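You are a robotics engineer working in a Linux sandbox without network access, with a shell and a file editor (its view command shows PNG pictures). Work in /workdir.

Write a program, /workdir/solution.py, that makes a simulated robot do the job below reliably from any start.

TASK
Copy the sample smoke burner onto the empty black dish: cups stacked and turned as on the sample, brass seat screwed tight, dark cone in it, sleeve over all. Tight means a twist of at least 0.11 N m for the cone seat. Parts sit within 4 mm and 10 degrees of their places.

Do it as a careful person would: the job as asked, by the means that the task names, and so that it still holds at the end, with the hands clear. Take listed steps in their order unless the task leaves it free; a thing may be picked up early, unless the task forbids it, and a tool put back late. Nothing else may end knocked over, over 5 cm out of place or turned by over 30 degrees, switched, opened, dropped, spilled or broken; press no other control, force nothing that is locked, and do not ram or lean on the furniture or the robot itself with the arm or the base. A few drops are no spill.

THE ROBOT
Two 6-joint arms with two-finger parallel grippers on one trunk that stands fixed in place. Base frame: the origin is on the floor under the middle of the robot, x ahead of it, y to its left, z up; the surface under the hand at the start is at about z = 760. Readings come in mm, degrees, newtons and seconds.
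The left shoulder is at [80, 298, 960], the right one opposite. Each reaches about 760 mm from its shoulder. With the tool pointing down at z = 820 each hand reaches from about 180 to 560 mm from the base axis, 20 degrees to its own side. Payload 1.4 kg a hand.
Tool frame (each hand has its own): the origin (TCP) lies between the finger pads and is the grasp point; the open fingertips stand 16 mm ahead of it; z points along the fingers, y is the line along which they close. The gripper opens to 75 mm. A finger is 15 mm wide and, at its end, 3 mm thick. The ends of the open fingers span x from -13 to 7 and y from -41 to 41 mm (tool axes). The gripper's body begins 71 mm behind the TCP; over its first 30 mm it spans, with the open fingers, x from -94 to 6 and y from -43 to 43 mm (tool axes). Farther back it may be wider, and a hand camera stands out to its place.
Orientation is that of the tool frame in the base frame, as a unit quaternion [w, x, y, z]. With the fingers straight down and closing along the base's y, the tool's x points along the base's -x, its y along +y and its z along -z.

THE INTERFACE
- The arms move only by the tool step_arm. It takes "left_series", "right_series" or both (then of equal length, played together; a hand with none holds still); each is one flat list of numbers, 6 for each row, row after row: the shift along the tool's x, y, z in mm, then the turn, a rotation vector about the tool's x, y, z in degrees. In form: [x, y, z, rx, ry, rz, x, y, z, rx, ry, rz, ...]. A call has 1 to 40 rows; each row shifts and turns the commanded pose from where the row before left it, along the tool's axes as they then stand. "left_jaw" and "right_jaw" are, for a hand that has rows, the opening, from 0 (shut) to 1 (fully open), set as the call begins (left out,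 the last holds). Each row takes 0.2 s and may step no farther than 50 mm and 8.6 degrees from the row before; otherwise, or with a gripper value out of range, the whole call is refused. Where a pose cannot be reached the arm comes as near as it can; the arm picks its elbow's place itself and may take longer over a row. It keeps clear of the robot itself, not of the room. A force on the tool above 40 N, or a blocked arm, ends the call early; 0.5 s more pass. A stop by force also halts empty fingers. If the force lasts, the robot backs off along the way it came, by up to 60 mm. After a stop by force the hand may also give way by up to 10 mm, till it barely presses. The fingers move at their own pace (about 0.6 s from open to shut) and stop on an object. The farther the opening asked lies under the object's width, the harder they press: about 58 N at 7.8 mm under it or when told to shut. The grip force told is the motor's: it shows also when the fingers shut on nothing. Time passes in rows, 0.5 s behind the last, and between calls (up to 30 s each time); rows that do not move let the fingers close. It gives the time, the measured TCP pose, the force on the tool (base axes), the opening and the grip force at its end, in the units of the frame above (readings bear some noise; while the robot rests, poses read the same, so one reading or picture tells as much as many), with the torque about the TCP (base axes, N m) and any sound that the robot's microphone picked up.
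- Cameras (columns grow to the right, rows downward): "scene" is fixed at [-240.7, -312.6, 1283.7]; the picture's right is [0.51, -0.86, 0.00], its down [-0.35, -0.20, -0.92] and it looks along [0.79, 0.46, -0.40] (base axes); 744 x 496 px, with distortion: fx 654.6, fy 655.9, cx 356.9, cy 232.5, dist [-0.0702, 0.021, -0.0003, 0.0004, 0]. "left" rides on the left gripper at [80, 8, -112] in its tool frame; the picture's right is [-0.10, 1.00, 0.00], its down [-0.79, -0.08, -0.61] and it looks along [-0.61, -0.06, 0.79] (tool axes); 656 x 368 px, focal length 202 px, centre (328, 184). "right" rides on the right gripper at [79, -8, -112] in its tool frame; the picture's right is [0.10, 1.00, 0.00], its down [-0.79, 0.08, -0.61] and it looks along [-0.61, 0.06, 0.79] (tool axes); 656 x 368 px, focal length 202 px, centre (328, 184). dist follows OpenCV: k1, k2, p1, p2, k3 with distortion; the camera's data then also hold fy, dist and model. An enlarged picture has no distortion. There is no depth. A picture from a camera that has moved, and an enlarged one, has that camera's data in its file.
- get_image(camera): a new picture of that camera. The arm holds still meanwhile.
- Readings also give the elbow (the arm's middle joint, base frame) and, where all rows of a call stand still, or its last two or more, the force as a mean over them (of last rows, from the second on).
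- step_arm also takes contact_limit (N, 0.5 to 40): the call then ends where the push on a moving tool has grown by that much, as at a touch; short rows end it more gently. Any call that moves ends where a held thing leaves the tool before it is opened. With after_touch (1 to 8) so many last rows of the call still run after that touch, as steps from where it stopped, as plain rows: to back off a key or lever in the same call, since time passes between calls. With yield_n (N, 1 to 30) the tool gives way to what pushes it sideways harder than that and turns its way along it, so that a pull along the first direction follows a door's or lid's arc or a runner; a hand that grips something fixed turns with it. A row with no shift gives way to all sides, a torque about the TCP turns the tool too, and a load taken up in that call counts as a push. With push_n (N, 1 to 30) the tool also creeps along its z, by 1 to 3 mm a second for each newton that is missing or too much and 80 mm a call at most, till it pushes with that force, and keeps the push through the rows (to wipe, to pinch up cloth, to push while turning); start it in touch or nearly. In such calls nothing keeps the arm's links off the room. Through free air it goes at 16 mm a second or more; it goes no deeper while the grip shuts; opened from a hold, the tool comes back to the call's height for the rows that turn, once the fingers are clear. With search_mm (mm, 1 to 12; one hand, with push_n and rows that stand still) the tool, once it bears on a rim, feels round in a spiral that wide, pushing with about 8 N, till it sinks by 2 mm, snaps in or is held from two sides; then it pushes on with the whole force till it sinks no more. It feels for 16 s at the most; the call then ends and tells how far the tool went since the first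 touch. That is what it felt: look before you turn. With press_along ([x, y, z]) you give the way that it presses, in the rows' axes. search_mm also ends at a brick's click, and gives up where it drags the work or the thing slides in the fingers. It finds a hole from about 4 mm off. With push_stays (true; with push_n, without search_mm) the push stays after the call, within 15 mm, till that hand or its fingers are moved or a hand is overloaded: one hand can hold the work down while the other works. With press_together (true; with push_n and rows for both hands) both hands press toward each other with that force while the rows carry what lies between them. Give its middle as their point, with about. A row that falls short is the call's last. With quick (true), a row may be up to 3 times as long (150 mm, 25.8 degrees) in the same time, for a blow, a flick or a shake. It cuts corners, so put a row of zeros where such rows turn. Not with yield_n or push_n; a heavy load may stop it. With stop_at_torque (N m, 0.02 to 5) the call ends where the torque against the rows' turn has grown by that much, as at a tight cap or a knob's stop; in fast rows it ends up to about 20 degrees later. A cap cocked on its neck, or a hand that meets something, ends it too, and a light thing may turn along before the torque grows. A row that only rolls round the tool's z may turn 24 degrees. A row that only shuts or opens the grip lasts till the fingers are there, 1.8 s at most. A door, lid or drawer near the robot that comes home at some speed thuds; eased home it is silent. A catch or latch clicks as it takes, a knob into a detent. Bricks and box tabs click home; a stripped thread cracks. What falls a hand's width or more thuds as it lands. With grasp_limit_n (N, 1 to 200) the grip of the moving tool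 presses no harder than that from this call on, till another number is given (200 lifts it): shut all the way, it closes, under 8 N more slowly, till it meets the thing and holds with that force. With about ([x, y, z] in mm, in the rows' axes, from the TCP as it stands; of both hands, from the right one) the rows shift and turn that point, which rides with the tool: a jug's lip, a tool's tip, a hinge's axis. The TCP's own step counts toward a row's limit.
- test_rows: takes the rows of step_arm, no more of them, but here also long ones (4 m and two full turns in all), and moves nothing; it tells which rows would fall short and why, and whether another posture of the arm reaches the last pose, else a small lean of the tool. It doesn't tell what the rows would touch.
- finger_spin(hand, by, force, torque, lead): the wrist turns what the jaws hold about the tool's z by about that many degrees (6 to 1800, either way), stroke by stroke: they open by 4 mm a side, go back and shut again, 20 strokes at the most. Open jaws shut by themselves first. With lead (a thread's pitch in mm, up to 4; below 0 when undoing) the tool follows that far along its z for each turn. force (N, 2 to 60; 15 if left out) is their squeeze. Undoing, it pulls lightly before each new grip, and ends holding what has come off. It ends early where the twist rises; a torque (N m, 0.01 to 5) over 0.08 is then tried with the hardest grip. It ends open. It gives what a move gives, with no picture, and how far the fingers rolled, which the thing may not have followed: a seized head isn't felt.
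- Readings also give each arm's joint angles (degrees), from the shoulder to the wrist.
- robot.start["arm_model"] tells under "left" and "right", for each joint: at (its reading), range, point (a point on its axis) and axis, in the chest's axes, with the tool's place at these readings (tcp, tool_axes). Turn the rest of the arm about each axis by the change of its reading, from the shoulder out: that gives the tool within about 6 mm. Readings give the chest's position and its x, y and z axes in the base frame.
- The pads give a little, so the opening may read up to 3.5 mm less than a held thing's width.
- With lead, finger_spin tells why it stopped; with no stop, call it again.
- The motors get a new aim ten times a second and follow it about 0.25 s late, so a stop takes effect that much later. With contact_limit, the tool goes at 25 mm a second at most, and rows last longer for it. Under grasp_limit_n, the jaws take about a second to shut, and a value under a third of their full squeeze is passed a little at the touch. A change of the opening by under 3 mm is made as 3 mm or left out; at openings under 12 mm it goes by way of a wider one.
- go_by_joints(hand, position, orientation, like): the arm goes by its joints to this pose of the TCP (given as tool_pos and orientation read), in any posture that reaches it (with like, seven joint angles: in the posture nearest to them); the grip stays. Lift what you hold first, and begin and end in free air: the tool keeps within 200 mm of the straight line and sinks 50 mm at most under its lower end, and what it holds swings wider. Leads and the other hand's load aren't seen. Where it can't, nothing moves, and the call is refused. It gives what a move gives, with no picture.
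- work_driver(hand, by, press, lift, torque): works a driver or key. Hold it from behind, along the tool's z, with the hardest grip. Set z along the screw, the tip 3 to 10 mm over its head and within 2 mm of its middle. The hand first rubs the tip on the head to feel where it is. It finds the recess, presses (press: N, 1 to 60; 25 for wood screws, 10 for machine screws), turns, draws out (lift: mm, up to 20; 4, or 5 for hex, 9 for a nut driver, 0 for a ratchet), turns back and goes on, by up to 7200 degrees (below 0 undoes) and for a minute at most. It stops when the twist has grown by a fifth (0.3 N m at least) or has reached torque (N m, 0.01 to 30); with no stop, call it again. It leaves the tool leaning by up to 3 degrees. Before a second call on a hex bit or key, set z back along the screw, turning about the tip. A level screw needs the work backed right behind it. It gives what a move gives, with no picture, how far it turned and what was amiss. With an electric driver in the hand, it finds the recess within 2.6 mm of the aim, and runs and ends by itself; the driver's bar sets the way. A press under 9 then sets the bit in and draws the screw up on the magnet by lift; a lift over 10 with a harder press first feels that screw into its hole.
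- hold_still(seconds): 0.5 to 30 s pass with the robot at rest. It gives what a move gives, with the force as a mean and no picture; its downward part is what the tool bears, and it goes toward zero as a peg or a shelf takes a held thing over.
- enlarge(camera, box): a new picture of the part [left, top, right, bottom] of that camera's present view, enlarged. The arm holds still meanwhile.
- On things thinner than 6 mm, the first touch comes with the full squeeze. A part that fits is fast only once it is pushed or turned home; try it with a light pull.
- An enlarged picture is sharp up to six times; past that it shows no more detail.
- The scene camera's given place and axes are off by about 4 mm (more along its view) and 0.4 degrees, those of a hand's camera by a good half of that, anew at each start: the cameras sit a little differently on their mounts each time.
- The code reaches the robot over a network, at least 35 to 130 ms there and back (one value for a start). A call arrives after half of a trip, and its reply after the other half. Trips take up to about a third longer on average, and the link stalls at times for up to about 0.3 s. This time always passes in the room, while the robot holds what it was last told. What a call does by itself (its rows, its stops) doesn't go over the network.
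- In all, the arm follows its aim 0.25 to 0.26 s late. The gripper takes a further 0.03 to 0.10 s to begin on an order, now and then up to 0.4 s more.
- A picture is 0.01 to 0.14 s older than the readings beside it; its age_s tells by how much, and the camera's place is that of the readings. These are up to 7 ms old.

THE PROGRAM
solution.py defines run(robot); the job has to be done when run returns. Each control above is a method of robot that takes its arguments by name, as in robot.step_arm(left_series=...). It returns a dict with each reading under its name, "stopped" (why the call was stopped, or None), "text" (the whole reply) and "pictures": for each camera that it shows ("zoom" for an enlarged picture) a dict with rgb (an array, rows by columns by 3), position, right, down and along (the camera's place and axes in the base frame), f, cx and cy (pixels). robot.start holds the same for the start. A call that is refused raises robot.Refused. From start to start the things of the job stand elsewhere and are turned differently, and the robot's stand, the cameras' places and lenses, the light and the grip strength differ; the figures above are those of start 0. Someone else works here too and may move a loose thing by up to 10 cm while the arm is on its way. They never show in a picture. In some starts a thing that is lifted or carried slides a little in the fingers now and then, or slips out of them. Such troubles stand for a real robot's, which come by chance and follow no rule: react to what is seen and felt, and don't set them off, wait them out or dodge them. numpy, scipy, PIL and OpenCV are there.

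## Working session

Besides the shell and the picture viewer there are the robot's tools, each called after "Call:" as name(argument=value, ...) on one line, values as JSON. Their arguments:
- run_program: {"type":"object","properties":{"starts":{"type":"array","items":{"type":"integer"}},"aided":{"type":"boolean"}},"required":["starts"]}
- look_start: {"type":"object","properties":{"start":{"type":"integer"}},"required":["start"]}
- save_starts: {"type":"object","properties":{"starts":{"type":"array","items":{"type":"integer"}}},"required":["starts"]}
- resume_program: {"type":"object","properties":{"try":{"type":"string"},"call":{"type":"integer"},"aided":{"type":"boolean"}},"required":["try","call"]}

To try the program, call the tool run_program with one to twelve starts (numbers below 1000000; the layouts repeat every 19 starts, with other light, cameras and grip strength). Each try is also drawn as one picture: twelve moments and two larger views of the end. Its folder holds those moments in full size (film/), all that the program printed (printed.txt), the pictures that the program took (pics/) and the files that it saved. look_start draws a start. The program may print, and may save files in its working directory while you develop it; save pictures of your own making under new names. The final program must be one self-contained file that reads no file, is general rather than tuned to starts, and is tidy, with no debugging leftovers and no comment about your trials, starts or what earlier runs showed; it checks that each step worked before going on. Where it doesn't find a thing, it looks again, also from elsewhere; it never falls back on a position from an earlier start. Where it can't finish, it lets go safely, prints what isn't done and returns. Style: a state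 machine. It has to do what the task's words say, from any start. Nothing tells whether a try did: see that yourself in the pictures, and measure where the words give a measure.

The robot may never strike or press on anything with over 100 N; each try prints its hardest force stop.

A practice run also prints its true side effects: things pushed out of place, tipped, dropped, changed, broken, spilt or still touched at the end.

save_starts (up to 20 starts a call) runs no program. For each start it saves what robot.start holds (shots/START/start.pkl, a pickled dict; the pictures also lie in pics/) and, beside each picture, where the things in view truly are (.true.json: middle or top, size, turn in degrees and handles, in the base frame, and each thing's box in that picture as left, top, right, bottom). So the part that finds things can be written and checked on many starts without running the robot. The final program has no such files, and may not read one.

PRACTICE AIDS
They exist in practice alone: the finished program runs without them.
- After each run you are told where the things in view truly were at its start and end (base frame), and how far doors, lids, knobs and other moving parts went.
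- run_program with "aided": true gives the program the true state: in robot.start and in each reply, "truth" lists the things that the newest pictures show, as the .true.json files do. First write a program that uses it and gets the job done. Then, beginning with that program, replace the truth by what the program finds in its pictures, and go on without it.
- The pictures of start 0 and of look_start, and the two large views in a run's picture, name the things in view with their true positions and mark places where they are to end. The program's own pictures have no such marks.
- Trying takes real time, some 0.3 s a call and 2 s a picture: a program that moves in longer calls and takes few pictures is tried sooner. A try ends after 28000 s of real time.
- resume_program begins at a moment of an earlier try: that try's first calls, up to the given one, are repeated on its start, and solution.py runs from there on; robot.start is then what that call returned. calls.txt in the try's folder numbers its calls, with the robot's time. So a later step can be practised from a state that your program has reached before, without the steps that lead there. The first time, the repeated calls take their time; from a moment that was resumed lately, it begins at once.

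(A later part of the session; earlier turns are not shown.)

```bash
cd /workdir && cat p3_arm.py && cat p5_plan.py
```

```text
# ---------------------------------------------------------------------------------------------------
# The arms
# ---------------------------------------------------------------------------------------------------

HANDS = ("left", "right")
FULL_GAP = 75.0
PAD = 10.0  # the part of the pads that grips lies this far ahead of the TCP
STIFFNESS = np.array([80, 80, 80, 10, 10, 10])  # of the joints, in N m per radian
PICTURE_SIZE = np.array([656, 368])


class Setback(Exception):
    """A step did not work; the job looks at how things stand and goes on from there."""


def joint_errors(joints, model):
    """What the joints' readings miss: six offsets, and the sag of the three joints that bear the weight."""
    q = np.radians(joints)
    fore = np.sin(q[..., 1] + q[..., 2] - np.arctan2(FOREARM[1], FOREARM[0]))
    loads = [0.5 * (np.sin(q[..., 1]) + fore) - 0.7, fore - 0.9, -np.sin(q[..., 1:4].sum(-1)) + 0.3]
    return model[:6] + np.stack([0 * fore, *(k * load for k, load in zip(model[6:], loads)), 0 * fore, 0 * fore], -1)


def body_spheres(gap):
    """Spheres (x, y, z, radius) that cover the gripper and its camera, in the tool's frame."""
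    finger = np.array([[3, 2, 12, 4], [-4, 2, 12, 4], [1, 2, 3, 6], [-10, 2, 3, 6], [-1, 4, -12, 8], [-22, 3, -11, 7],
                       [-3, 9, -30, 11], [-22, 9, -30, 11], [-41, 6, -29, 9], [-7, 16, -52, 15], [-33, 16, -52, 15],
                       [-60, 14, -52, 14], [-83, 14, -60, 12]]) + [0, gap / 2, 0, 0]
    body = [[x, y, -84, 21] for x in (-13, -44, -75) for y in (-26, 0, 26)]
    motor = [[-44, 0, -118, 35], [-44, 0, -148, 35], [-44, 0, -178, 38], [-80, 0, -110, 20]]
    camera = [[x, 0, -124, 12] for x in (5, 25, 45, 65)] + [[87, 0, -121, 26]]
    return np.concatenate([finger, finger * [1, -1, 1, 1], body, motor, camera])


def load_spheres(name):
    """Spheres that cover a carried thing, in its own frame."""
    if name == "sleeve":
        return np.array([[*piece[0], 10] for z in (8, 40, 70, 100, 130) for radius, count in ((50, 24), (30, 9), (10, 3))
                         for piece in ring(radius, z, count)])
    spheres = []
    for x, radius, z0, z1 in solids(name):
        small = min(radius, (z1 - z0) / 2)
        spheres += [[*piece[0], small + 1] for piece in ring(radius - small, (z0 + z1) / 2, 8, x)]
    return np.array(spheres)


def eased(count):
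    """Shares of a way that starts and ends gently."""
    share = np.arange(1, count + 1) / count
    return share if count < 3 else 0.35 * share + 0.65 * (1 - np.cos(np.pi * share)) / 2


class Arm:
    """One arm and its camera. Poses are true ones unless they are called readings."""

    def __init__(self, robot, hand):
        self.robot, self.hand = robot, hand
        start = robot.start
        x, y, _ = np.add(start["chest position"], start["arm_model"][hand]["point"][0])
        self.base = np.array([x, y, start["chest position"][2] + start["arm_model"][hand]["point"][1][2]])
        self.side = np.sign(y)
        self.model = np.zeros(9)
        self.load = self.held = None
        self.note(start)
        self.aim = self.command = self.reading
        self.opening, self.push = self.gap, 0.0
        self.wide = Picture.of(start["pictures"][hand])
        self.told_mount = inv(self.reading) @ camera_pose(start["pictures"][hand])
        self.mount = self.told_mount

    def note(self, reply):
        w, x, y, z = reply[self.hand + "_orientation"]
        self.reading = shift(*reply[self.hand + "_tool_pos"])
        self.reading[:3, :3] = Rotation.from_quat([x, y, z, w]).as_matrix()
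        self.gap = reply[self.hand + "_finger_gap"]
        self.force, self.torque = (np.array(reply[self.hand + key]) for key in ("_ft_force", "_torque"))

    def true_pose(self, reading, model=None):
        joints = inverse(self.base, reading)
        return forward(self.base, joints + joint_errors(joints, self.model if model is None else model))

    def joints_for(self, pose):
        joints = inverse(self.base, pose)
        return joints - joint_errors(joints - self.model[:6], self.model)

    @property
    def pose(self):
        return self.true_pose(self.reading)

    @property
    def camera(self):
        return self.pose @ self.mount

    @property
    def cargo(self):
        return (self.load, self.held) if self.load else None

    @property
    def load_pose(self):
        return self.pose @ self.held

    @property
    def load_aim(self):
        return (self.true_pose(self.aim) @ self.held)[:3, 3]

    @property
    def twist(self):
        """The torque with which the held thing resists being turned clockwise about the upright."""
        return self.torque[2] + np.cross((self.pose - self.load_pose)[:3, 3] / 1000, self.force)[2]

    @property
    def bearing_down(self):
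        """About the force with which the soft joints press down, judged from how far the aim lies below the tool."""
        return (self.reading - self.aim)[2, 3] * 0.4 * (475 / norm(self.pose[:2, 3] - self.base[:2])) ** 2

    def centred(self, pose):
        """A thing's pose in the tool once the fingers have shut on its middle."""
        held = inv(self.pose) @ pose
        held[1, 3] -= (held @ shift(z=15))[1, 3]
        return held

    def take(self, name, pose):
        self.load, self.held = name, inv(self.pose) @ pose if name == "sleeve" else self.centred(pose)

    def azimuth(self, point):
        return bearing(np.asarray(point) - self.base)

    def spheres(self, poses, gap=None, load=None):
        """Centres and radii of spheres that cover the hand, the forearm and a load (name, pose in the tool)."""
        spheres = body_spheres(self.opening if gap is None else gap)
        if load is not None:
            carried = load_spheres(load[0])
            spheres = np.concatenate([spheres, np.c_[carry(load[1], carried[:, :3]), carried[:, 3]]])
        elbow, wrist, _ = links(self.base, inverse(self.base, poses))
        motor = carry(wrist, [[48, 0, -WRIST_LINK], [74, 0, -WRIST_LINK]])
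        forearm = wrist[..., None, :3, 3] + np.linspace(0, 1, 4)[:, None] * (elbow - wrist)[..., None, :3, 3]
        centres = np.concatenate([carry(poses, spheres[:, :3]), motor, forearm], -2)
        return centres.astype(np.float32), np.r_[spheres[:, 3], 2 * [39], 4 * [50]].astype(np.float32)

    def clearance(self, poses, obstacles, gap=None, load=None):
        """How far the hand and a load stay from upright cylinders (x, y, radius, top), and the hand from the table."""
        centres, radii = self.spheres(poses, gap, load)
        least = np.where(np.arange(len(radii)) < len(body_spheres(0)), centres[..., 2] - TABLE + 5, 1e3)
        for x, y, radius, top in np.asarray(obstacles, np.float32):
            aside = np.hypot(centres[..., 0] - x, centres[..., 1] - y) - radius
            least = np.minimum(least, np.hypot(np.maximum(aside, 0), np.maximum(centres[..., 2] - top, 0)))
        return (least - radii).min(-1)

    def distance(self, poses, other):
        """How far the arm stays from another arm's spheres."""
        centres, radii = self.spheres(poses)
        apart = norm(centres[..., None, :] - other[0].reshape(-1, 3), axis=-1)
        return (apart - radii[:, None] - np.resize(other[1], apart.shape[-1])).min((-1, -2))

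    def margin(self, poses):
        return joint_margin(self.joints_for(poses))

    # Moving

    def commands(self, aims, pushes):
        """The aims, changed so that the soft joints push straight down with the given forces, or below 0 lift."""
        joints, point = inverse(self.base, aims), (self.held if self.load else shift(z=PAD))[:, 3]
        moved = forward(self.base, joints[:, None] + 0.01 * np.eye(6)) - forward(self.base, joints)[:, None]
        levers = (moved @ point)[..., 2] / np.radians(0.01) / 1000
        pushing = forward(self.base, joints - np.degrees(pushes[:, None] * levers / STIFFNESS))
        return np.where(pushes[:, None, None] != 0, pushing, aims)

    def play(self, readings, still=0, opening=None, push=None, **options):
        """Aims at the given readings row by row. Returns why the arm stopped early, if it did."""
        aims = np.array([self.aim, *readings])
        pushes = np.linspace(self.push, self.push if push is None else push, len(aims))
        commands = np.concatenate([[self.command], self.commands(aims, pushes)[1:]])
        aims, pushes, commands = (np.concatenate([part, part[[-1] * still]]) for part in (aims, pushes, commands))
        rows = to_step(inv(commands[:-1]) @ commands[1:]).round(4)
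        if opening is not None:
            self.opening = opening
            options[self.hand + "_jaw"] = float(np.clip(opening / FULL_GAP, 0, 1))
        for first in range(0, len(rows), 40):
            part = rows[first:first + 40]
            reply = self.robot.step_arm(**{self.hand + "_series": part.ravel().tolist()}, **options)
            self.note(reply)
            if reply["stopped"] or any("out of reach" in key for key in reply):
                self.aim, self.command, self.push = self.reading, self.reading, 0.0
                return reply["stopped"] or "out of reach"
            self.aim, self.command, self.push = (rowwise[first + len(part)] for rowwise in (aims, commands, pushes))
        return None

    def readings_for(self, poses):
        return forward(self.base, self.joints_for(np.asarray(poses)))

    def drive(self, readings, **options):
        stop = self.play(readings, **options)
        if stop:
            raise Setback(f"the {self.hand} arm stopped early ({stop})")

    def follow(self, poses, **options):
        """Aims at poses that lie a row apart."""
        self.drive(self.readings_for(poses), **options)

    def straight(self, goal, pace=20.0, start=None):
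        """Poses on the straight way to the goal, about pace mm apart at the most."""
        start = self.true_pose(self.aim) if start is None else start
        step = to_step(inv(start) @ goal)
        rows = max(norm(step[:3]) / pace, norm(step[3:]) / min(7.0, pace))
        return between(start, goal, eased(int(1.4 * rows) + 1))

    def sweep(self, goal, pace=30.0, start=None):
        """Poses on the way to the goal along which the joints turn evenly."""
        a, b = inverse(self.base, self.true_pose(self.aim) if start is None else start), inverse(self.base, goal)
        way = forward(self.base, np.linspace(a, b, 13))
        steps = to_step(inv(way[:-1]) @ way[1:])
        rows = 12 * max(norm(steps[:, :3], axis=1).max() / pace, norm(steps[:, 3:], axis=1).max() / min(7.5, pace / 3))
        return forward(self.base, a + eased(int(1.4 * rows) + 1)[:, None] * (b - a))

    def circle(self, centre, turn, rise=0.0, pace=7.0):
        """Poses that take the aim round an upright axis."""
        shares = eased(int(1.3 * abs(turn) / pace) + 1)
        x, y, _ = centre
        return shift(x, y, rise * shares) @ spin(Z, turn * shares) @ shift(-x, -y) @ self.true_pose(self.aim)

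    def rise(self, height, pace=8.0, **options):
        """Moves straight up, as far as the joints allow."""
        way = self.straight(shift(z=height) @ self.true_pose(self.aim), pace)
        self.follow(way[:max(1, np.cumprod(self.margin(way) > 0.5).sum())] if height > 0 else way, **options)

    def press(self, force):
        """Pushes down with the force from now on."""
        if force != self.push:
            self.drive([self.aim] * (int(abs(force - self.push) / 1.5) + 1), still=1, push=force)

    def nudge(self, goal, gain=1.0, pace=4.0, **options):
        """Shifts the aim by what the joints still lack of the goal."""
        lack = self.joints_for(goal) - inverse(self.base, self.reading)
        aim = forward(self.base, inverse(self.base, self.aim) + gain * lack)
        step = to_step(inv(self.aim) @ aim)
        rows = int(max(norm(step[:3]) / pace, norm(step[3:]) / 4)) + 1
        self.drive(between(self.aim, aim, eased(rows)), **options)

    def miss(self, goal):
        return to_step(inv(goal) @ self.pose)

    def settle(self, goal, within=1.0, tries=5):
        """Corrects until the soft joints have come to the goal."""
        first = self.aim
        for _ in range(tries):
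            miss = self.miss(goal)
            if norm(miss[:3]) < within and norm(miss[3:]) < 0.6 * within:
                break
            if norm((self.aim - first)[:3, 3]) > 22 and norm(miss[:3]) > 4:
                self.drive(between(self.aim, first, eased(5)))
                raise Setback(f"something is in the {self.hand} hand's way")
            self.nudge(goal, 0.8)

    def lower(self, height):
        """Lowers the load straight down until its foot is at the height or rests. Returns how far it stays above."""
        while True:
            lack = self.load_pose[2, 3] - height
            if lack < -1.5 or self.bearing_down > (4.0 if lack > 2 else 2.0):
                return lack
            self.rise(-np.clip(lack + 3, 3, 12), 3, still=1)

    def reach(self, goal, within, pace, **options):
        self.nudge(goal, pace=pace, **options)
        self.settle(goal, within)

    def open(self, gap):
        self.play([], still=2 + int(abs(gap - self.gap) / 25), opening=gap)

    def shut(self, force):
        self.play([], still=1, opening=0.0, grasp_limit_n=force)
        self.play([], still=2)

    # Looking

    def look(self, points=None, zoom=6.0):
        """A picture enlarged on the given points, or the whole view. It also renews the reading."""
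        box = None
        if points is not None:
            pixels = self.wide.project(carry(inv(self.camera), points)).clip(0, PICTURE_SIZE)
            size = PICTURE_SIZE * max(1 / zoom, (np.ptp(pixels, axis=0) / PICTURE_SIZE).max())
            corner = ((pixels.min(0) + pixels.max(0) - size) / 2).clip(0, PICTURE_SIZE - size)
            box = [int(round(value)) for value in (*corner, *(corner + size))]
        if box is None or box[2] - box[0] > 0.9 * PICTURE_SIZE[0]:
            shot = self.robot.get_image(camera=self.hand)["pictures"][self.hand]
        else:
            shot = self.robot.enlarge(camera=self.hand, box=box)["pictures"]["zoom"]
        self.reading = camera_pose(shot) @ inv(self.told_mount)
        return Picture.of(shot)

    def view(self, points=None, others=()):
        """As look, with this gripper and those of the other arms covered."""
        picture = self.look(points)
        for arm in (self, *others):
            for hull in gripper_hulls(arm.gap):
                corners = carry(inv(self.camera) @ arm.pose, hull)
                if arm is self or corners[:, 2].min() > 20:
                    picture.cover(corners)
        return picture

    def tiles(self):
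        """Points that mark out overlapping parts of the camera's view."""
        for column, row in itertools.product((0, 0.3, 0.6), (0, 0.32)):
            pixels = (np.array([[0, 0], [0.4, 0.4]]) + [column, row]) * PICTURE_SIZE
            yield carry(self.camera, [300 * self.wide.ray(pixel) for pixel in pixels])

    def sees(self, points):
        """Which of the points lie in the camera's view, clear of the gripper."""
        picture = Picture(self.wide.rgb, self.wide.focal, self.wide.centre)
        for hull in gripper_hulls(self.gap):
            picture.cover(carry(inv(self.mount), hull))
        return picture.shows(picture.project(carry(inv(self.camera), points)))

    def find_mount(self):
        """Measures, from the outline of the empty fingers, where the camera sits on the hand."""
        outline = finger_outline(self.gap)
        picture = self.look(carry(self.pose, outline[:, 0]), zoom=3.0)
        fit = fit_outline([picture], lambda eye: outline, [inv(self.told_mount)], [2, 2, 2, 0.15, 0.15, 0.15])
        if fit.support > 0.6:
            self.mount = inv(fit.pose)
        return fit.support > 0.6


class Calibration:
    """Finds the arms' joint errors from things that were seen standing upright on the table."""

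    def __init__(self, arms):
        self.arms, self.sightings = arms, []

    def count(self, arm):
        return sum(sighting[0] == self.arms.index(arm) for sighting in self.sightings)

    def add(self, arm, fit, landmark, foot):
        """Sightings with the same landmark are of a thing that has not moved in between."""
        spread = np.sqrt(np.diag(fit.covariance))
        self.sightings.append((self.arms.index(arm), arm.reading, fit.pose, landmark, foot,
                               0.7 + 0.7 * norm(spread[:3]), 0.2 + 1.5 * spread[3:5].max()))
        self.solve()

    def solve(self):
        hands, readings, seen, landmarks, feet, places, leans = (np.array(part) for part in zip(*self.sightings))
        same = (landmarks[:, None] == landmarks) / places ** 2
        same /= same.sum(1, keepdims=True)
        typical = [tool_pose([[350, 200 * arm.side, 830], [420, 50 * arm.side, 900]], 0, 0) for arm in self.arms]

        def misfits(models):
            things, priors = np.empty_like(seen), []
            for index, (arm, model) in enumerate(zip(self.arms, models.reshape(-1, 9))):
                mine = hands == index
                things[mine] = arm.true_pose(readings[mine], model) @ arm.mount @ seen[mine]
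                priors += [model / [1.5, 2, 2.5, 3, 2, 3, 0.7, 0.7, 0.7],
                           (arm.true_pose(typical[index], model) - typical[index])[:, :3, 3].ravel() / 9]
            spots = things[:, :2, 3]
            return np.concatenate([(things[:, :2, 2] / np.radians(leans)[:, None]).ravel(),
                                   ((spots - same @ spots) / places[:, None]).ravel(),
                                   (things[:, 2, 3] - feet) / places, *priors])

        models = least_squares(misfits, np.concatenate([arm.model for arm in self.arms]), loss="soft_l1",
                               f_scale=1.5, max_nfev=12).x
        for arm, model in zip(self.arms, models.reshape(-1, 9)):
            arm.model = model


# ---------------------------------------------------------------------------------------------------
# Choosing grips
# ---------------------------------------------------------------------------------------------------

YAWS = np.arange(0.0, 360.0, 10.0)


@dataclass(frozen=True)
class Handling:
    width: float     # between the pads
    opening: float
    force: float
    height: float    # of the pads above the thing's foot
    hover: float     # how far above the grip the fingers are still clear of the thing
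    entry: float     # how far above the table its foot passes on the way to its place
    tilts: tuple = (0, 12, 20, 28, 36, 43)


HANDLING = {"seat": Handling(28.5, 44, 30, 13, 14, POST_TOP + 5),
            "cone": Handling(11, 30, 8, 17, 22, STACK_TOP + SEAT_HEIGHT + 5),
            "sleeve": Handling(5, 26, 58, SLEEVE_HEIGHT - 22, 38, STACK_TOP + SEAT_FLOOR + CONE_HEIGHT + 12,
                               (20, 28, 36, 44, 52)),
            **{name: Handling(21.5, 36, 25, 20.5, 14, POST_TOP + 5) for name in LEAVES}}


def grip(height, yaw, tilt):
    """The tool's pose, in a thing's frame, with the pads on the thing's axis."""
    return spin(Z, yaw) @ shift(z=height) @ tool_pose(np.zeros(3), 0, tilt) @ shift(z=-PAD)


def grips(name):
    """The ways to hold a thing (kinds by yaws), and how much each is liked."""
    handling = HANDLING[name]
    tilts = np.array(handling.tilts, float)[:, None]
    if name == "sleeve":
        pinches = [spin(Z, YAWS) @ shift(9, side * (SLEEVE_RADIUS - SLEEVE_WALL)) @ grip(handling.height, 0, tilts)
                   for side in (1, -1)]
        return np.concatenate(pinches), np.tile(-0.4 * (tilts - 20), (2, len(YAWS)))
    beside_leaf = (np.abs(wrap(YAWS, 180)) < 25) * (name in LEAVES)
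    return grip(handling.height - 3.5 * beside_leaf, YAWS, tilts), 3.0 * beside_leaf - 0.3 * np.abs(tilts - 20)


def worth(value, least, enough):
    return np.minimum(value, enough) - (100 + 5 * (least - value)) * (value < least)


def through_stroke(merits, turn):
    """For each yaw, the least merit on a clockwise stroke that starts there."""
    return np.min([np.roll(merits, steps, -1) for steps in range(int(turn / YAWS[1]) + 1)], 0)


class Planner:
    """Rates tool poses by the room that they leave the joints and the hand; below 0 they cannot be used."""

    def __init__(self, bench):
        self.bench = bench
        self.least_room = 4.0

    def merits(self, arm, name, poses, rise, but, load=None):
        way = np.array([shift(z=share * rise) @ poses for share in (0, 0.5, 1)])
        joints = arm.joints_for(way)
        room = arm.clearance(way, self.bench.obstacles((name, *but)), HANDLING[name].opening + 6, load).min(0)
        spots = poses[..., :2, 3]
        awkward = (100 * (spots[..., 1] * arm.side < -240) + 0.03 * np.abs(joints[0, ..., 5])
                   + 0.01 * norm(spots - arm.base[:2], axis=-1))
        return 25 + worth(joint_margin(joints).min(0), 3, 15) + worth(room, self.least_room, 18) - awkward

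    def taking(self, arm, name, place):
        poses, liking = grips(name)
        rise = HANDLING[name].entry if name == "sleeve" else HANDLING[name].hover + 30
        return self.merits(arm, name, place @ poses, rise, ()) + liking

    def putting(self, arm, name, poses, target):
        rise = HANDLING[name].entry + 12 - target[2, 3]
        merits = self.merits(arm, name, self.bench.place("dish") @ target @ poses, rise, ("dish", *self.bench.built))
        return through_stroke(merits, 60) if name == "seat" else merits

    def direct(self, name, places, target):
        """For each place, the best (merit, arm, grip) with which one hand takes the thing from there to the target."""
        poses, best = grips(name)[0], [(-np.inf, None, None)] * len(places)
        for arm in self.bench.arms:
            putting = self.putting(arm, name, poses, target)
            putting = putting if name in LEAVES else putting.max(-1, keepdims=True)
            for index, place in enumerate(places):
                taking = self.taking(arm, name, place)
                merits = 0.8 * np.minimum(taking, putting) + 0.2 * np.maximum(taking, putting)
                if merits.max() > best[index][0]:
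                    best[index] = (merits.max(), arm, poses.reshape(-1, 4, 4)[merits.argmax()])
        return best

    def choose_grip(self, name, target):
        """A grip that reaches the target if there is one, else one with which the thing can be set down elsewhere."""
        place = self.bench.place(name)
        merit, arm, pose = self.direct(name, [place], target)[0]
        if merit < 0:
            merits = np.array([self.taking(arm, name, place) for arm in self.bench.arms])
            hand, *index = np.unravel_index(merits.argmax(), merits.shape)
            merit, arm, pose = merits.max(), self.bench.arms[hand], grips(name)[0][tuple(index)]
        return (arm, pose) if merit > 0 else (None, None)

    def choose_turn(self, arm, target):
        """The target, turned to suit the hand if the held thing is round, or None if the hand cannot get there."""
        turns = spin(Z, [0.0] if arm.load in LEAVES else YAWS)
        merits = self.putting(arm, arm.load, turns @ inv(arm.held), target)
        return target @ turns[merits.argmax()] if merits.max() > 0 else None

    def choose_spot(self, arm, target):
        """A free place on the table for the held thing, from which it can best be taken to the target."""
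        name, (x, y) = arm.load, self.bench.place("dish")[:2, 3]
        nearest = -100 if name == "sleeve" else -130
        spots = [(x + dx, y + dy) for dx in range(nearest, -20, 35) for dy in range(-210, 211, 35)]
        spots += [tuple(self.bench.lost[name][:2, 3])] * (name in self.bench.lost)
        places = shift(*np.transpose(spots), TABLE)[:, None] @ spin(Z, YAWS[::2])
        merits = self.merits(arm, name, places @ inv(arm.held), 40, (), arm.cargo)
        usable = np.argwhere(merits > 0)
        if name not in LEAVES:
            usable = [(spot, turn) for spot, turn in usable if turn == merits[spot].argmax()]
        usable = sorted(map(tuple, usable), key=lambda index: -merits[index])[:120]
        if not usable:
            raise Setback(f"there is no free place for the {name}")
        onward = self.direct(name, [places[index] for index in usable], target)
        return places[max(zip(usable, onward), key=lambda pair: merits[pair[0]] + pair[1][0])[0]]

    def room_to_turn(self, arm):
        """How far the hand can turn the held seat clockwise from where it is."""
        turns = np.arange(0.0, 151.0, 10.0)
        seat = upright(arm.load_pose)
        usable = self.merits(arm, "seat", seat @ spin(Z, -turns) @ inv(seat) @ arm.pose, 10, ("dish", *self.bench.built)) > 0
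        return max(40.0, turns[np.cumprod(usable).sum() - 1] * usable[0])

    def choose_stroke(self):
        """The arm, tilt, starting yaw and turn of the best stroke for screwing the seat."""
        seat, poses = shift(*self.bench.place("seat")[:3, 3]), grips("seat")
        options = []
        for arm in self.bench.arms:
            merits = self.merits(arm, "seat", seat @ poses[0], 20, ("dish", *self.bench.built)) + poses[1]
            for turn in (40, 60, 80, 100, 120):
                least = through_stroke(merits, turn)
                kind, yaw = np.unravel_index(least.argmax(), least.shape)
                options.append((least.max() + 0.25 * turn, arm, HANDLING["seat"].tilts[kind], YAWS[yaw], turn))
        merit, *stroke = max(options, key=lambda option: option[0])
        if merit < 30:
            raise Setback("no hand has room to turn the seat")
        return stroke
```

```bash
cd /workdir && cat p1_geom.py && cat devhook.py tr.sh pc.py
```

```text
"""Builds a copy of the sample smoke burner on the empty dish.

Lengths are in mm and angles in degrees; poses are 4 x 4 matrices. A thing's frame stands at the middle
of its foot with z up; for a cup that is the foot of its hub, and x points to its leaf.
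"""
import itertools
from collections import Counter
from contextlib import suppress
from dataclasses import dataclass

import cv2
import numpy as np
from scipy.optimize import least_squares
from scipy.spatial.transform import Rotation

# ---------------------------------------------------------------------------------------------------
# The things
# ---------------------------------------------------------------------------------------------------

TABLE = 760.0
DISH_RADIUS, DISH_INNER, DISH_HEIGHT, DISH_FLOOR = 67.0, 62.8, 19.5, 8.0
BOSS_RADIUS, BOSS_TOP = 12.0, 17.6
POST_HALF, POST_SHOULDER, STUD_RADIUS, POST_TOP = 4.0, 85.4, 3.0, 99.0
HUB_RADIUS, HUB_HEIGHT, HOLE_HALF, LEAF_HEIGHT = 11.0, 24.0, 4.3, 11.0
LEAVES = {"green cup": (29.0, 21.0), "teal cup": (26.0, 18.0), "pink cup": (23.0, 15.5)}  # offset, radius
SEAT_RADIUS, SEAT_INNER, SEAT_HEIGHT, SEAT_NECK, SEAT_FLOOR = 14.5, 11.1, 19.0, 7.0, 14.6
CONE_RADIUS, CONE_HEIGHT = 8.65, 31.5
CONE_PROFILE = [(7.4, 0.0), (CONE_RADIUS, 1.9), (3.5, 29.2), (1.8, CONE_HEIGHT)]  # radius, height
SLEEVE_RADIUS, SLEEVE_WALL, SLEEVE_HEIGHT, SLEEVE_BAND = 58.2, 3.0, 140.0, 5.0
SLEEVE_WEIGHT = 2.5  # N
PLINTH_HEIGHT, PLINTH_HALF = 24.0, 68.0
STACK_TOP = BOSS_TOP + len(LEAVES) * HUB_HEIGHT


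# ---------------------------------------------------------------------------------------------------
# Poses and kinematics (all of it works on stacks of poses, too)
# ---------------------------------------------------------------------------------------------------

X, Y, Z = range(3)
inv = np.linalg.inv
norm = np.linalg.norm


def shift(x=0.0, y=0.0, z=0.0):
    step = np.stack(np.broadcast_arrays(x, y, z), -1)
    pose = np.tile(np.eye(4), step.shape[:-1] + (1, 1))
    pose[..., :3, 3] = step
    return pose


def spin(axis, degrees):
    angle = np.radians(np.asarray(degrees, float))
    pose = np.tile(np.eye(4), angle.shape + (1, 1))
    i, j = (axis + 1) % 3, (axis + 2) % 3
    pose[..., i, i] = pose[..., j, j] = np.cos(angle)
    pose[..., j, i], pose[..., i, j] = np.sin(angle), -np.sin(angle)
    return pose


def from_step(step):
    """The pose of a step: a shift followed by a rotation vector."""
    pose = shift(*step[:3])
    pose[:3, :3] = Rotation.from_rotvec(step[3:], degrees=True).as_matrix()
    return pose


def to_step(pose):
    return np.concatenate([pose[..., :3, 3], Rotation.from_matrix(pose[..., :3, :3]).as_rotvec(degrees=True)], -1)


def carry(pose, points):
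    return np.asarray(points) @ np.swapaxes(pose[..., :3, :3], -1, -2) + pose[..., None, :3, 3]


def wrap(angle, period=360.0):
    return (angle + period / 2) % period - period / 2


def bearing(vector):
    return np.degrees(np.arctan2(vector[..., 1], vector[..., 0]))


def heading(pose):
    return bearing(pose[..., :3, 0])


def lean(pose):
    return np.degrees(np.arccos(np.clip(pose[..., 2, 2], -1, 1)))


def upright(pose):
    return shift(*pose[:3, 3]) @ spin(Z, heading(pose))


def between(a, b, shares):
    """Poses along the straight way from a to b."""
    turn = to_step(inv(a) @ b)[3:]
    return np.array([shift(*(s * (b - a)[:3, 3])) @ a @ from_step(np.r_[0, 0, 0, s * turn]) for s in shares])


FINGERS_DOWN = spin(Y, 180)
JOINT_RANGE = np.array([[-148, 148], [-88, 118], [38, 175], [-88, 88], [-88, 88], [-118, 118]])
SHOULDER_OUT, UPPER_ARM, FOREARM, WRIST_LINK, CRANK, HAND = 20.0, 264.0, (245.0, 60.0), 74.0, 44.0, 166.3


def tool_pose(point, yaw, tilt):
    """Fingers down with the camera behind them, seen along yaw; tilt leans the fingertips forward."""
    return shift(*np.moveaxis(np.asarray(point, float), -1, 0)) @ spin(Z, yaw) @ spin(Y, -tilt) @ FINGERS_DOWN


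def links(base, joints):
    """The poses of the elbow, the wrist and the tool."""
    q = np.moveaxis(np.asarray(joints, float), -1, 0)
    elbow = shift(*base) @ spin(Z, q[0]) @ shift(SHOULDER_OUT) @ spin(Y, q[1]) @ shift(z=UPPER_ARM)
    wrist = elbow @ spin(Y, q[2] - 90) @ shift(FOREARM[0], 0, FOREARM[1]) @ spin(Y, q[3] - 90)
    hand = wrist @ shift(z=-WRIST_LINK) @ spin(X, q[4]) @ spin(Z, q[5])
    return elbow, wrist, hand @ shift(-CRANK, 0, -HAND) @ FINGERS_DOWN


def forward(base, joints):
    return links(base, joints)[-1]


def inverse(base, tool):
    """The joint angles of a tool pose; out of reach, the elbow comes out straight, beyond its range."""
    hand = tool @ FINGERS_DOWN @ shift(CRANK, 0, HAND)
    arm = hand[..., :3, 3] - base
    swing = bearing(arm)
    m = spin(Z, -swing) @ hand
    pitch = np.arctan2(m[..., 0, 2], m[..., 2, 2])
    out = norm(arm[..., :2], axis=-1) - SHOULDER_OUT + WRIST_LINK * np.sin(pitch)
    up = arm[..., 2] + WRIST_LINK * np.cos(pitch)
    fore = np.hypot(*FOREARM)
    bend = np.arccos(np.clip((out ** 2 + up ** 2 - UPPER_ARM ** 2 - fore ** 2) / (2 * UPPER_ARM * fore), -1, 1))
    shoulder = np.arctan2(out, up) - np.arctan2(fore * np.sin(bend), UPPER_ARM + fore * np.cos(bend))
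    elbow = bend + np.arctan2(FOREARM[1], FOREARM[0])
    rest = [shoulder, elbow, pitch + np.pi - shoulder - elbow, -np.arcsin(np.clip(m[..., 1, 2], -1, 1)),
            np.arctan2(m[..., 1, 0], m[..., 1, 1])]
    return np.stack([swing, *np.degrees(rest)], -1)


def joint_margin(joints):
    return np.minimum(joints - JOINT_RANGE[:, 0], JOINT_RANGE[:, 1] - joints).min(-1)




# ---- dev hooks
import pickle, time, os, traceback
np.set_printoptions(precision=1, suppress=True, linewidth=200, floatmode='fixed')
class Rec:
    def __init__(s, robot):
        s.r = robot; s.start = robot.start; s.Refused = robot.Refused; s.log = [('start', {}, s.strip(robot.start))]; s.clock = 0
    def strip(s, r):
        d = dict(r); d['pictures'] = {c: {k: v for k, v in p.items() if k != 'rgb'} for c, p in r.get('pictures', {}).items()}
        return d
    def __getattr__(s, n):
        def f(**k):
            r = getattr(s.r, n)(**k); s.log.append((n, k, s.strip(r))); s.clock = r.get('clock', s.clock)
            snd = [l for l in r['text'].split('\n') if 'sound' in l.lower() or 'heard' in l.lower() or 'out of reach' in l]
            if snd or r['stopped']: say('!!', snd, r['stopped'])
            return r
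        return f
REC = [None]; LOG = []; NFIT = [0]; FITS = []
def say(*a): LOG.append('#%d ' % (len(REC[0].log) - 1) + ' '.join(str(x) for x in a))
_print = print
def print(*a): say('>>', *a); _print('#%d' % (len(REC[0].log) - 1), ' '.join(map(str, a))[:110 if 'Error' not in str(a[0]) else 900])
_fit_outline = fit_outline; LAST = [None]
def fit_outline(pictures, outline, guesses, spread, blockers=(), tries=3):
    fit = _fit_outline(pictures, outline, guesses, spread, blockers, tries); LAST[0] = (fit, pictures)
    p = pictures[-1]; k = 656 / p.rgb.shape[1]; im = cv2.resize(p.rgb[:, :, ::-1], None, fx=k, fy=k)
    for T, c in ((guesses[0], (255, 128, 0)), (fit.pose, (0, 0, 255))):
        U = p.project(visible_pieces(outline, T, blockers)[:, 0]); U = U[p.shows(U)] if len(U) else U
        for u in U[::(4 if c[0] else 1)]: cv2.circle(im, tuple(int(((x + .5) * k - .5) * 16) for x in u), 14, c, -1, cv2.LINE_AA, 4)
    cv2.putText(im, '%.2f n%d' % (fit.support, fit.count), (5, 360), 0, .6, (0, 255, 255), 2)
    cv2.imwrite('fit_%03d.jpg' % (len(REC[0].log) - 1), im, [1, 80])
    return fit
def hook(cls, name, after):
    f = getattr(cls, name)
    def g(self, *a, **k):
        out = f(self, *a, **k); after(self, out, *a, **k); return out
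    g.__name__ = name; setattr(cls, name, g)
_measure = Bench.measure
def measure(self, arm, name, guess, spread, *a, **k):
    LAST[0] = None; out = _measure(self, arm, name, guess, spread, *a, **k)
    if LAST[0] is None: return out
    fit, pics = LAST[0]; P = arm.camera @ fit.pose; col = colour_match(pics[0], name, fit.pose)[0]
    say(arm.hand[0], name, 'OK' if out[0] else 'NO', 'sup %.2f n%d col %.2f' % (fit.support, fit.count, col), 'd', to_step(inv(guess) @ P)[[0, 1, 2, 5]], 'at', P[:3, 3], 'h %.0f lean %.1f' % (heading(P), lean(P)), 'held' if arm.load == name else '')
    FITS.append((len(REC[0].log) - 1, arm.hand, name, bool(out[0]), fit.support, col, arm.camera, fit.pose, arm.load))
    return out
Bench.measure = measure
SCANS = []
def _cand(self, out, picture, camera, name):
    SCANS.append((len(REC[0].log) - 1, name, camera)); say('cand', name, [tuple(int(v) for v in p[:2, 3]) for p in out[:4]])
hook(Bench, 'candidates', _cand)
hook(Arm, 'shut', lambda s, out, f: say(s.hand[0], 'shut', s.gap))
hook(Arm, 'settle', lambda s, out, g, *a: say(s.hand[0], 'settled', s.miss(g), 'F', s.force))
hook(Planner, 'choose_grip', lambda s, out, n, t: out[0] and say('grip', n, out[0].hand, 'tilt %.0f' % (180 - lean(out[1]))))
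hook(Planner, 'choose_stroke', lambda s, out: say('stroke', out[0].hand, out[1:]))
hook(Planner, 'choose_spot', lambda s, out, *a: say('spot', out[:3, 3], heading(out)))
_nudge = Arm.nudge
hook(Arm, 'lower', lambda s, out, h: say('lower %.1f' % out, s.load_pose[:3, 3], 'down %.1f' % s.bearing_down))
hook(Job, 'miss', lambda s, out, arm, h: say('miss@%.0f' % h, out))
hook(Job, 'post_watch', lambda s, out, arm, *a: say('watch', out, s.bench.other(arm).pose[:3, 3], 'yaws %.0f %.0f' % (heading(s.bench.other(arm).pose @ FINGERS_DOWN), heading(s.above(arm, 0) @ FINGERS_DOWN))))
hook(Bench, 'inspect', lambda s, out, arm, n: say('inspect', n, None if out is None else to_step(inv(s.place(n)) @ out)))
_peak = peak_direction
def peak_direction(t, m):
    out = _peak(t, m); say('   leaf %.0f lead %.2f' % out); return out
def run(robot):
    r = REC[0] = Rec(robot); job = Job(r); t0 = time.time()
    for n in 'begin survey search read_sample read_dish fetch look_closer set_aside stack_cup check_part retake start_seat screw tighten check_seat set_cone lower_sleeve recover finish give_up'.split():
        if not hasattr(job, n): continue
        def wrapped(n=n, f=getattr(job, n)):
            say('==', n, 't %.0f' % r.clock, *(['turned %.0f' % job.turned, 'idle', np.array(job.idle_twists[-1:]) * 100] if n in ('screw', 'tighten') else [])); return f()
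        wrapped.__name__ = n; setattr(job, n, wrapped)
    try: job.run()
    except Exception: print(traceback.format_exc()[-700:])
    finally:
        say('design', job.design, 'models', [a.model for a in job.bench.arms], 'real %.0f s' % (time.time() - t0))
        pickle.dump(r.log, open('log.pkl', 'wb')); pickle.dump((FITS, SCANS), open('fits.pkl', 'wb')); open('trace.txt', 'w').write('\n'.join(LOG) + '\n')
#!/bin/bash
# tr.sh RUN a b [cols] [grep -v pattern]
awk -v a=$2 -v b=$3 '{n=substr($1,2)+0; if(n>=a&&n<=b)print}' /workdir/runs/$1/trace.txt | grep -v -E "${5:-   leaf|settled| shut}" | sed -e 's/  */ /g' -e 's/\[ /[/g' | cut -c1-${4:-125}
#!/usr/bin/env python3
# pc.py RUN cols scale call... (f<call> for fit overlay) -> v/m.png
import sys, glob, pickle, cv2, numpy as np
def picfiles(run):
    log = pickle.load(open(f'{run}/log.pkl','rb'))
    files = [f for f in sorted(glob.glob(f'{run}/pics/*.png'), key=lambda f:int(f.split('/')[-1].split('_')[0])) if not f.split('/')[-1].startswith('000_')]
    calls = [i for i,(n,k,r) in enumerate(log) if n in ('enlarge','get_image')]
    return dict(zip(calls, files)), log
if __name__ == '__main__':
    run = glob.glob('runs/'+sys.argv[1]+'*')[0] if not sys.argv[1].startswith('runs') else sys.argv[1]
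    cols, sc = int(sys.argv[2]), float(sys.argv[3]); m, _ = picfiles(run); ims = []
    for a in sys.argv[4:]:
        im = cv2.imread(f'{run}/fit_{int(a[1:]):03d}.jpg' if a[0]=='f' else m[int(a)])
        im = cv2.resize(im, (int(656*sc), int(368*sc)), interpolation=cv2.INTER_AREA); cv2.putText(im, a, (4,16), 0, .55, (0,255,255), 2); ims.append(im)
    while len(ims) % cols: ims.append(0*ims[0])
    cv2.imwrite('v/m.png', np.vstack([np.hstack(ims[i:i+cols]) for i in range(0,len(ims),cols)])); print('ok')
```

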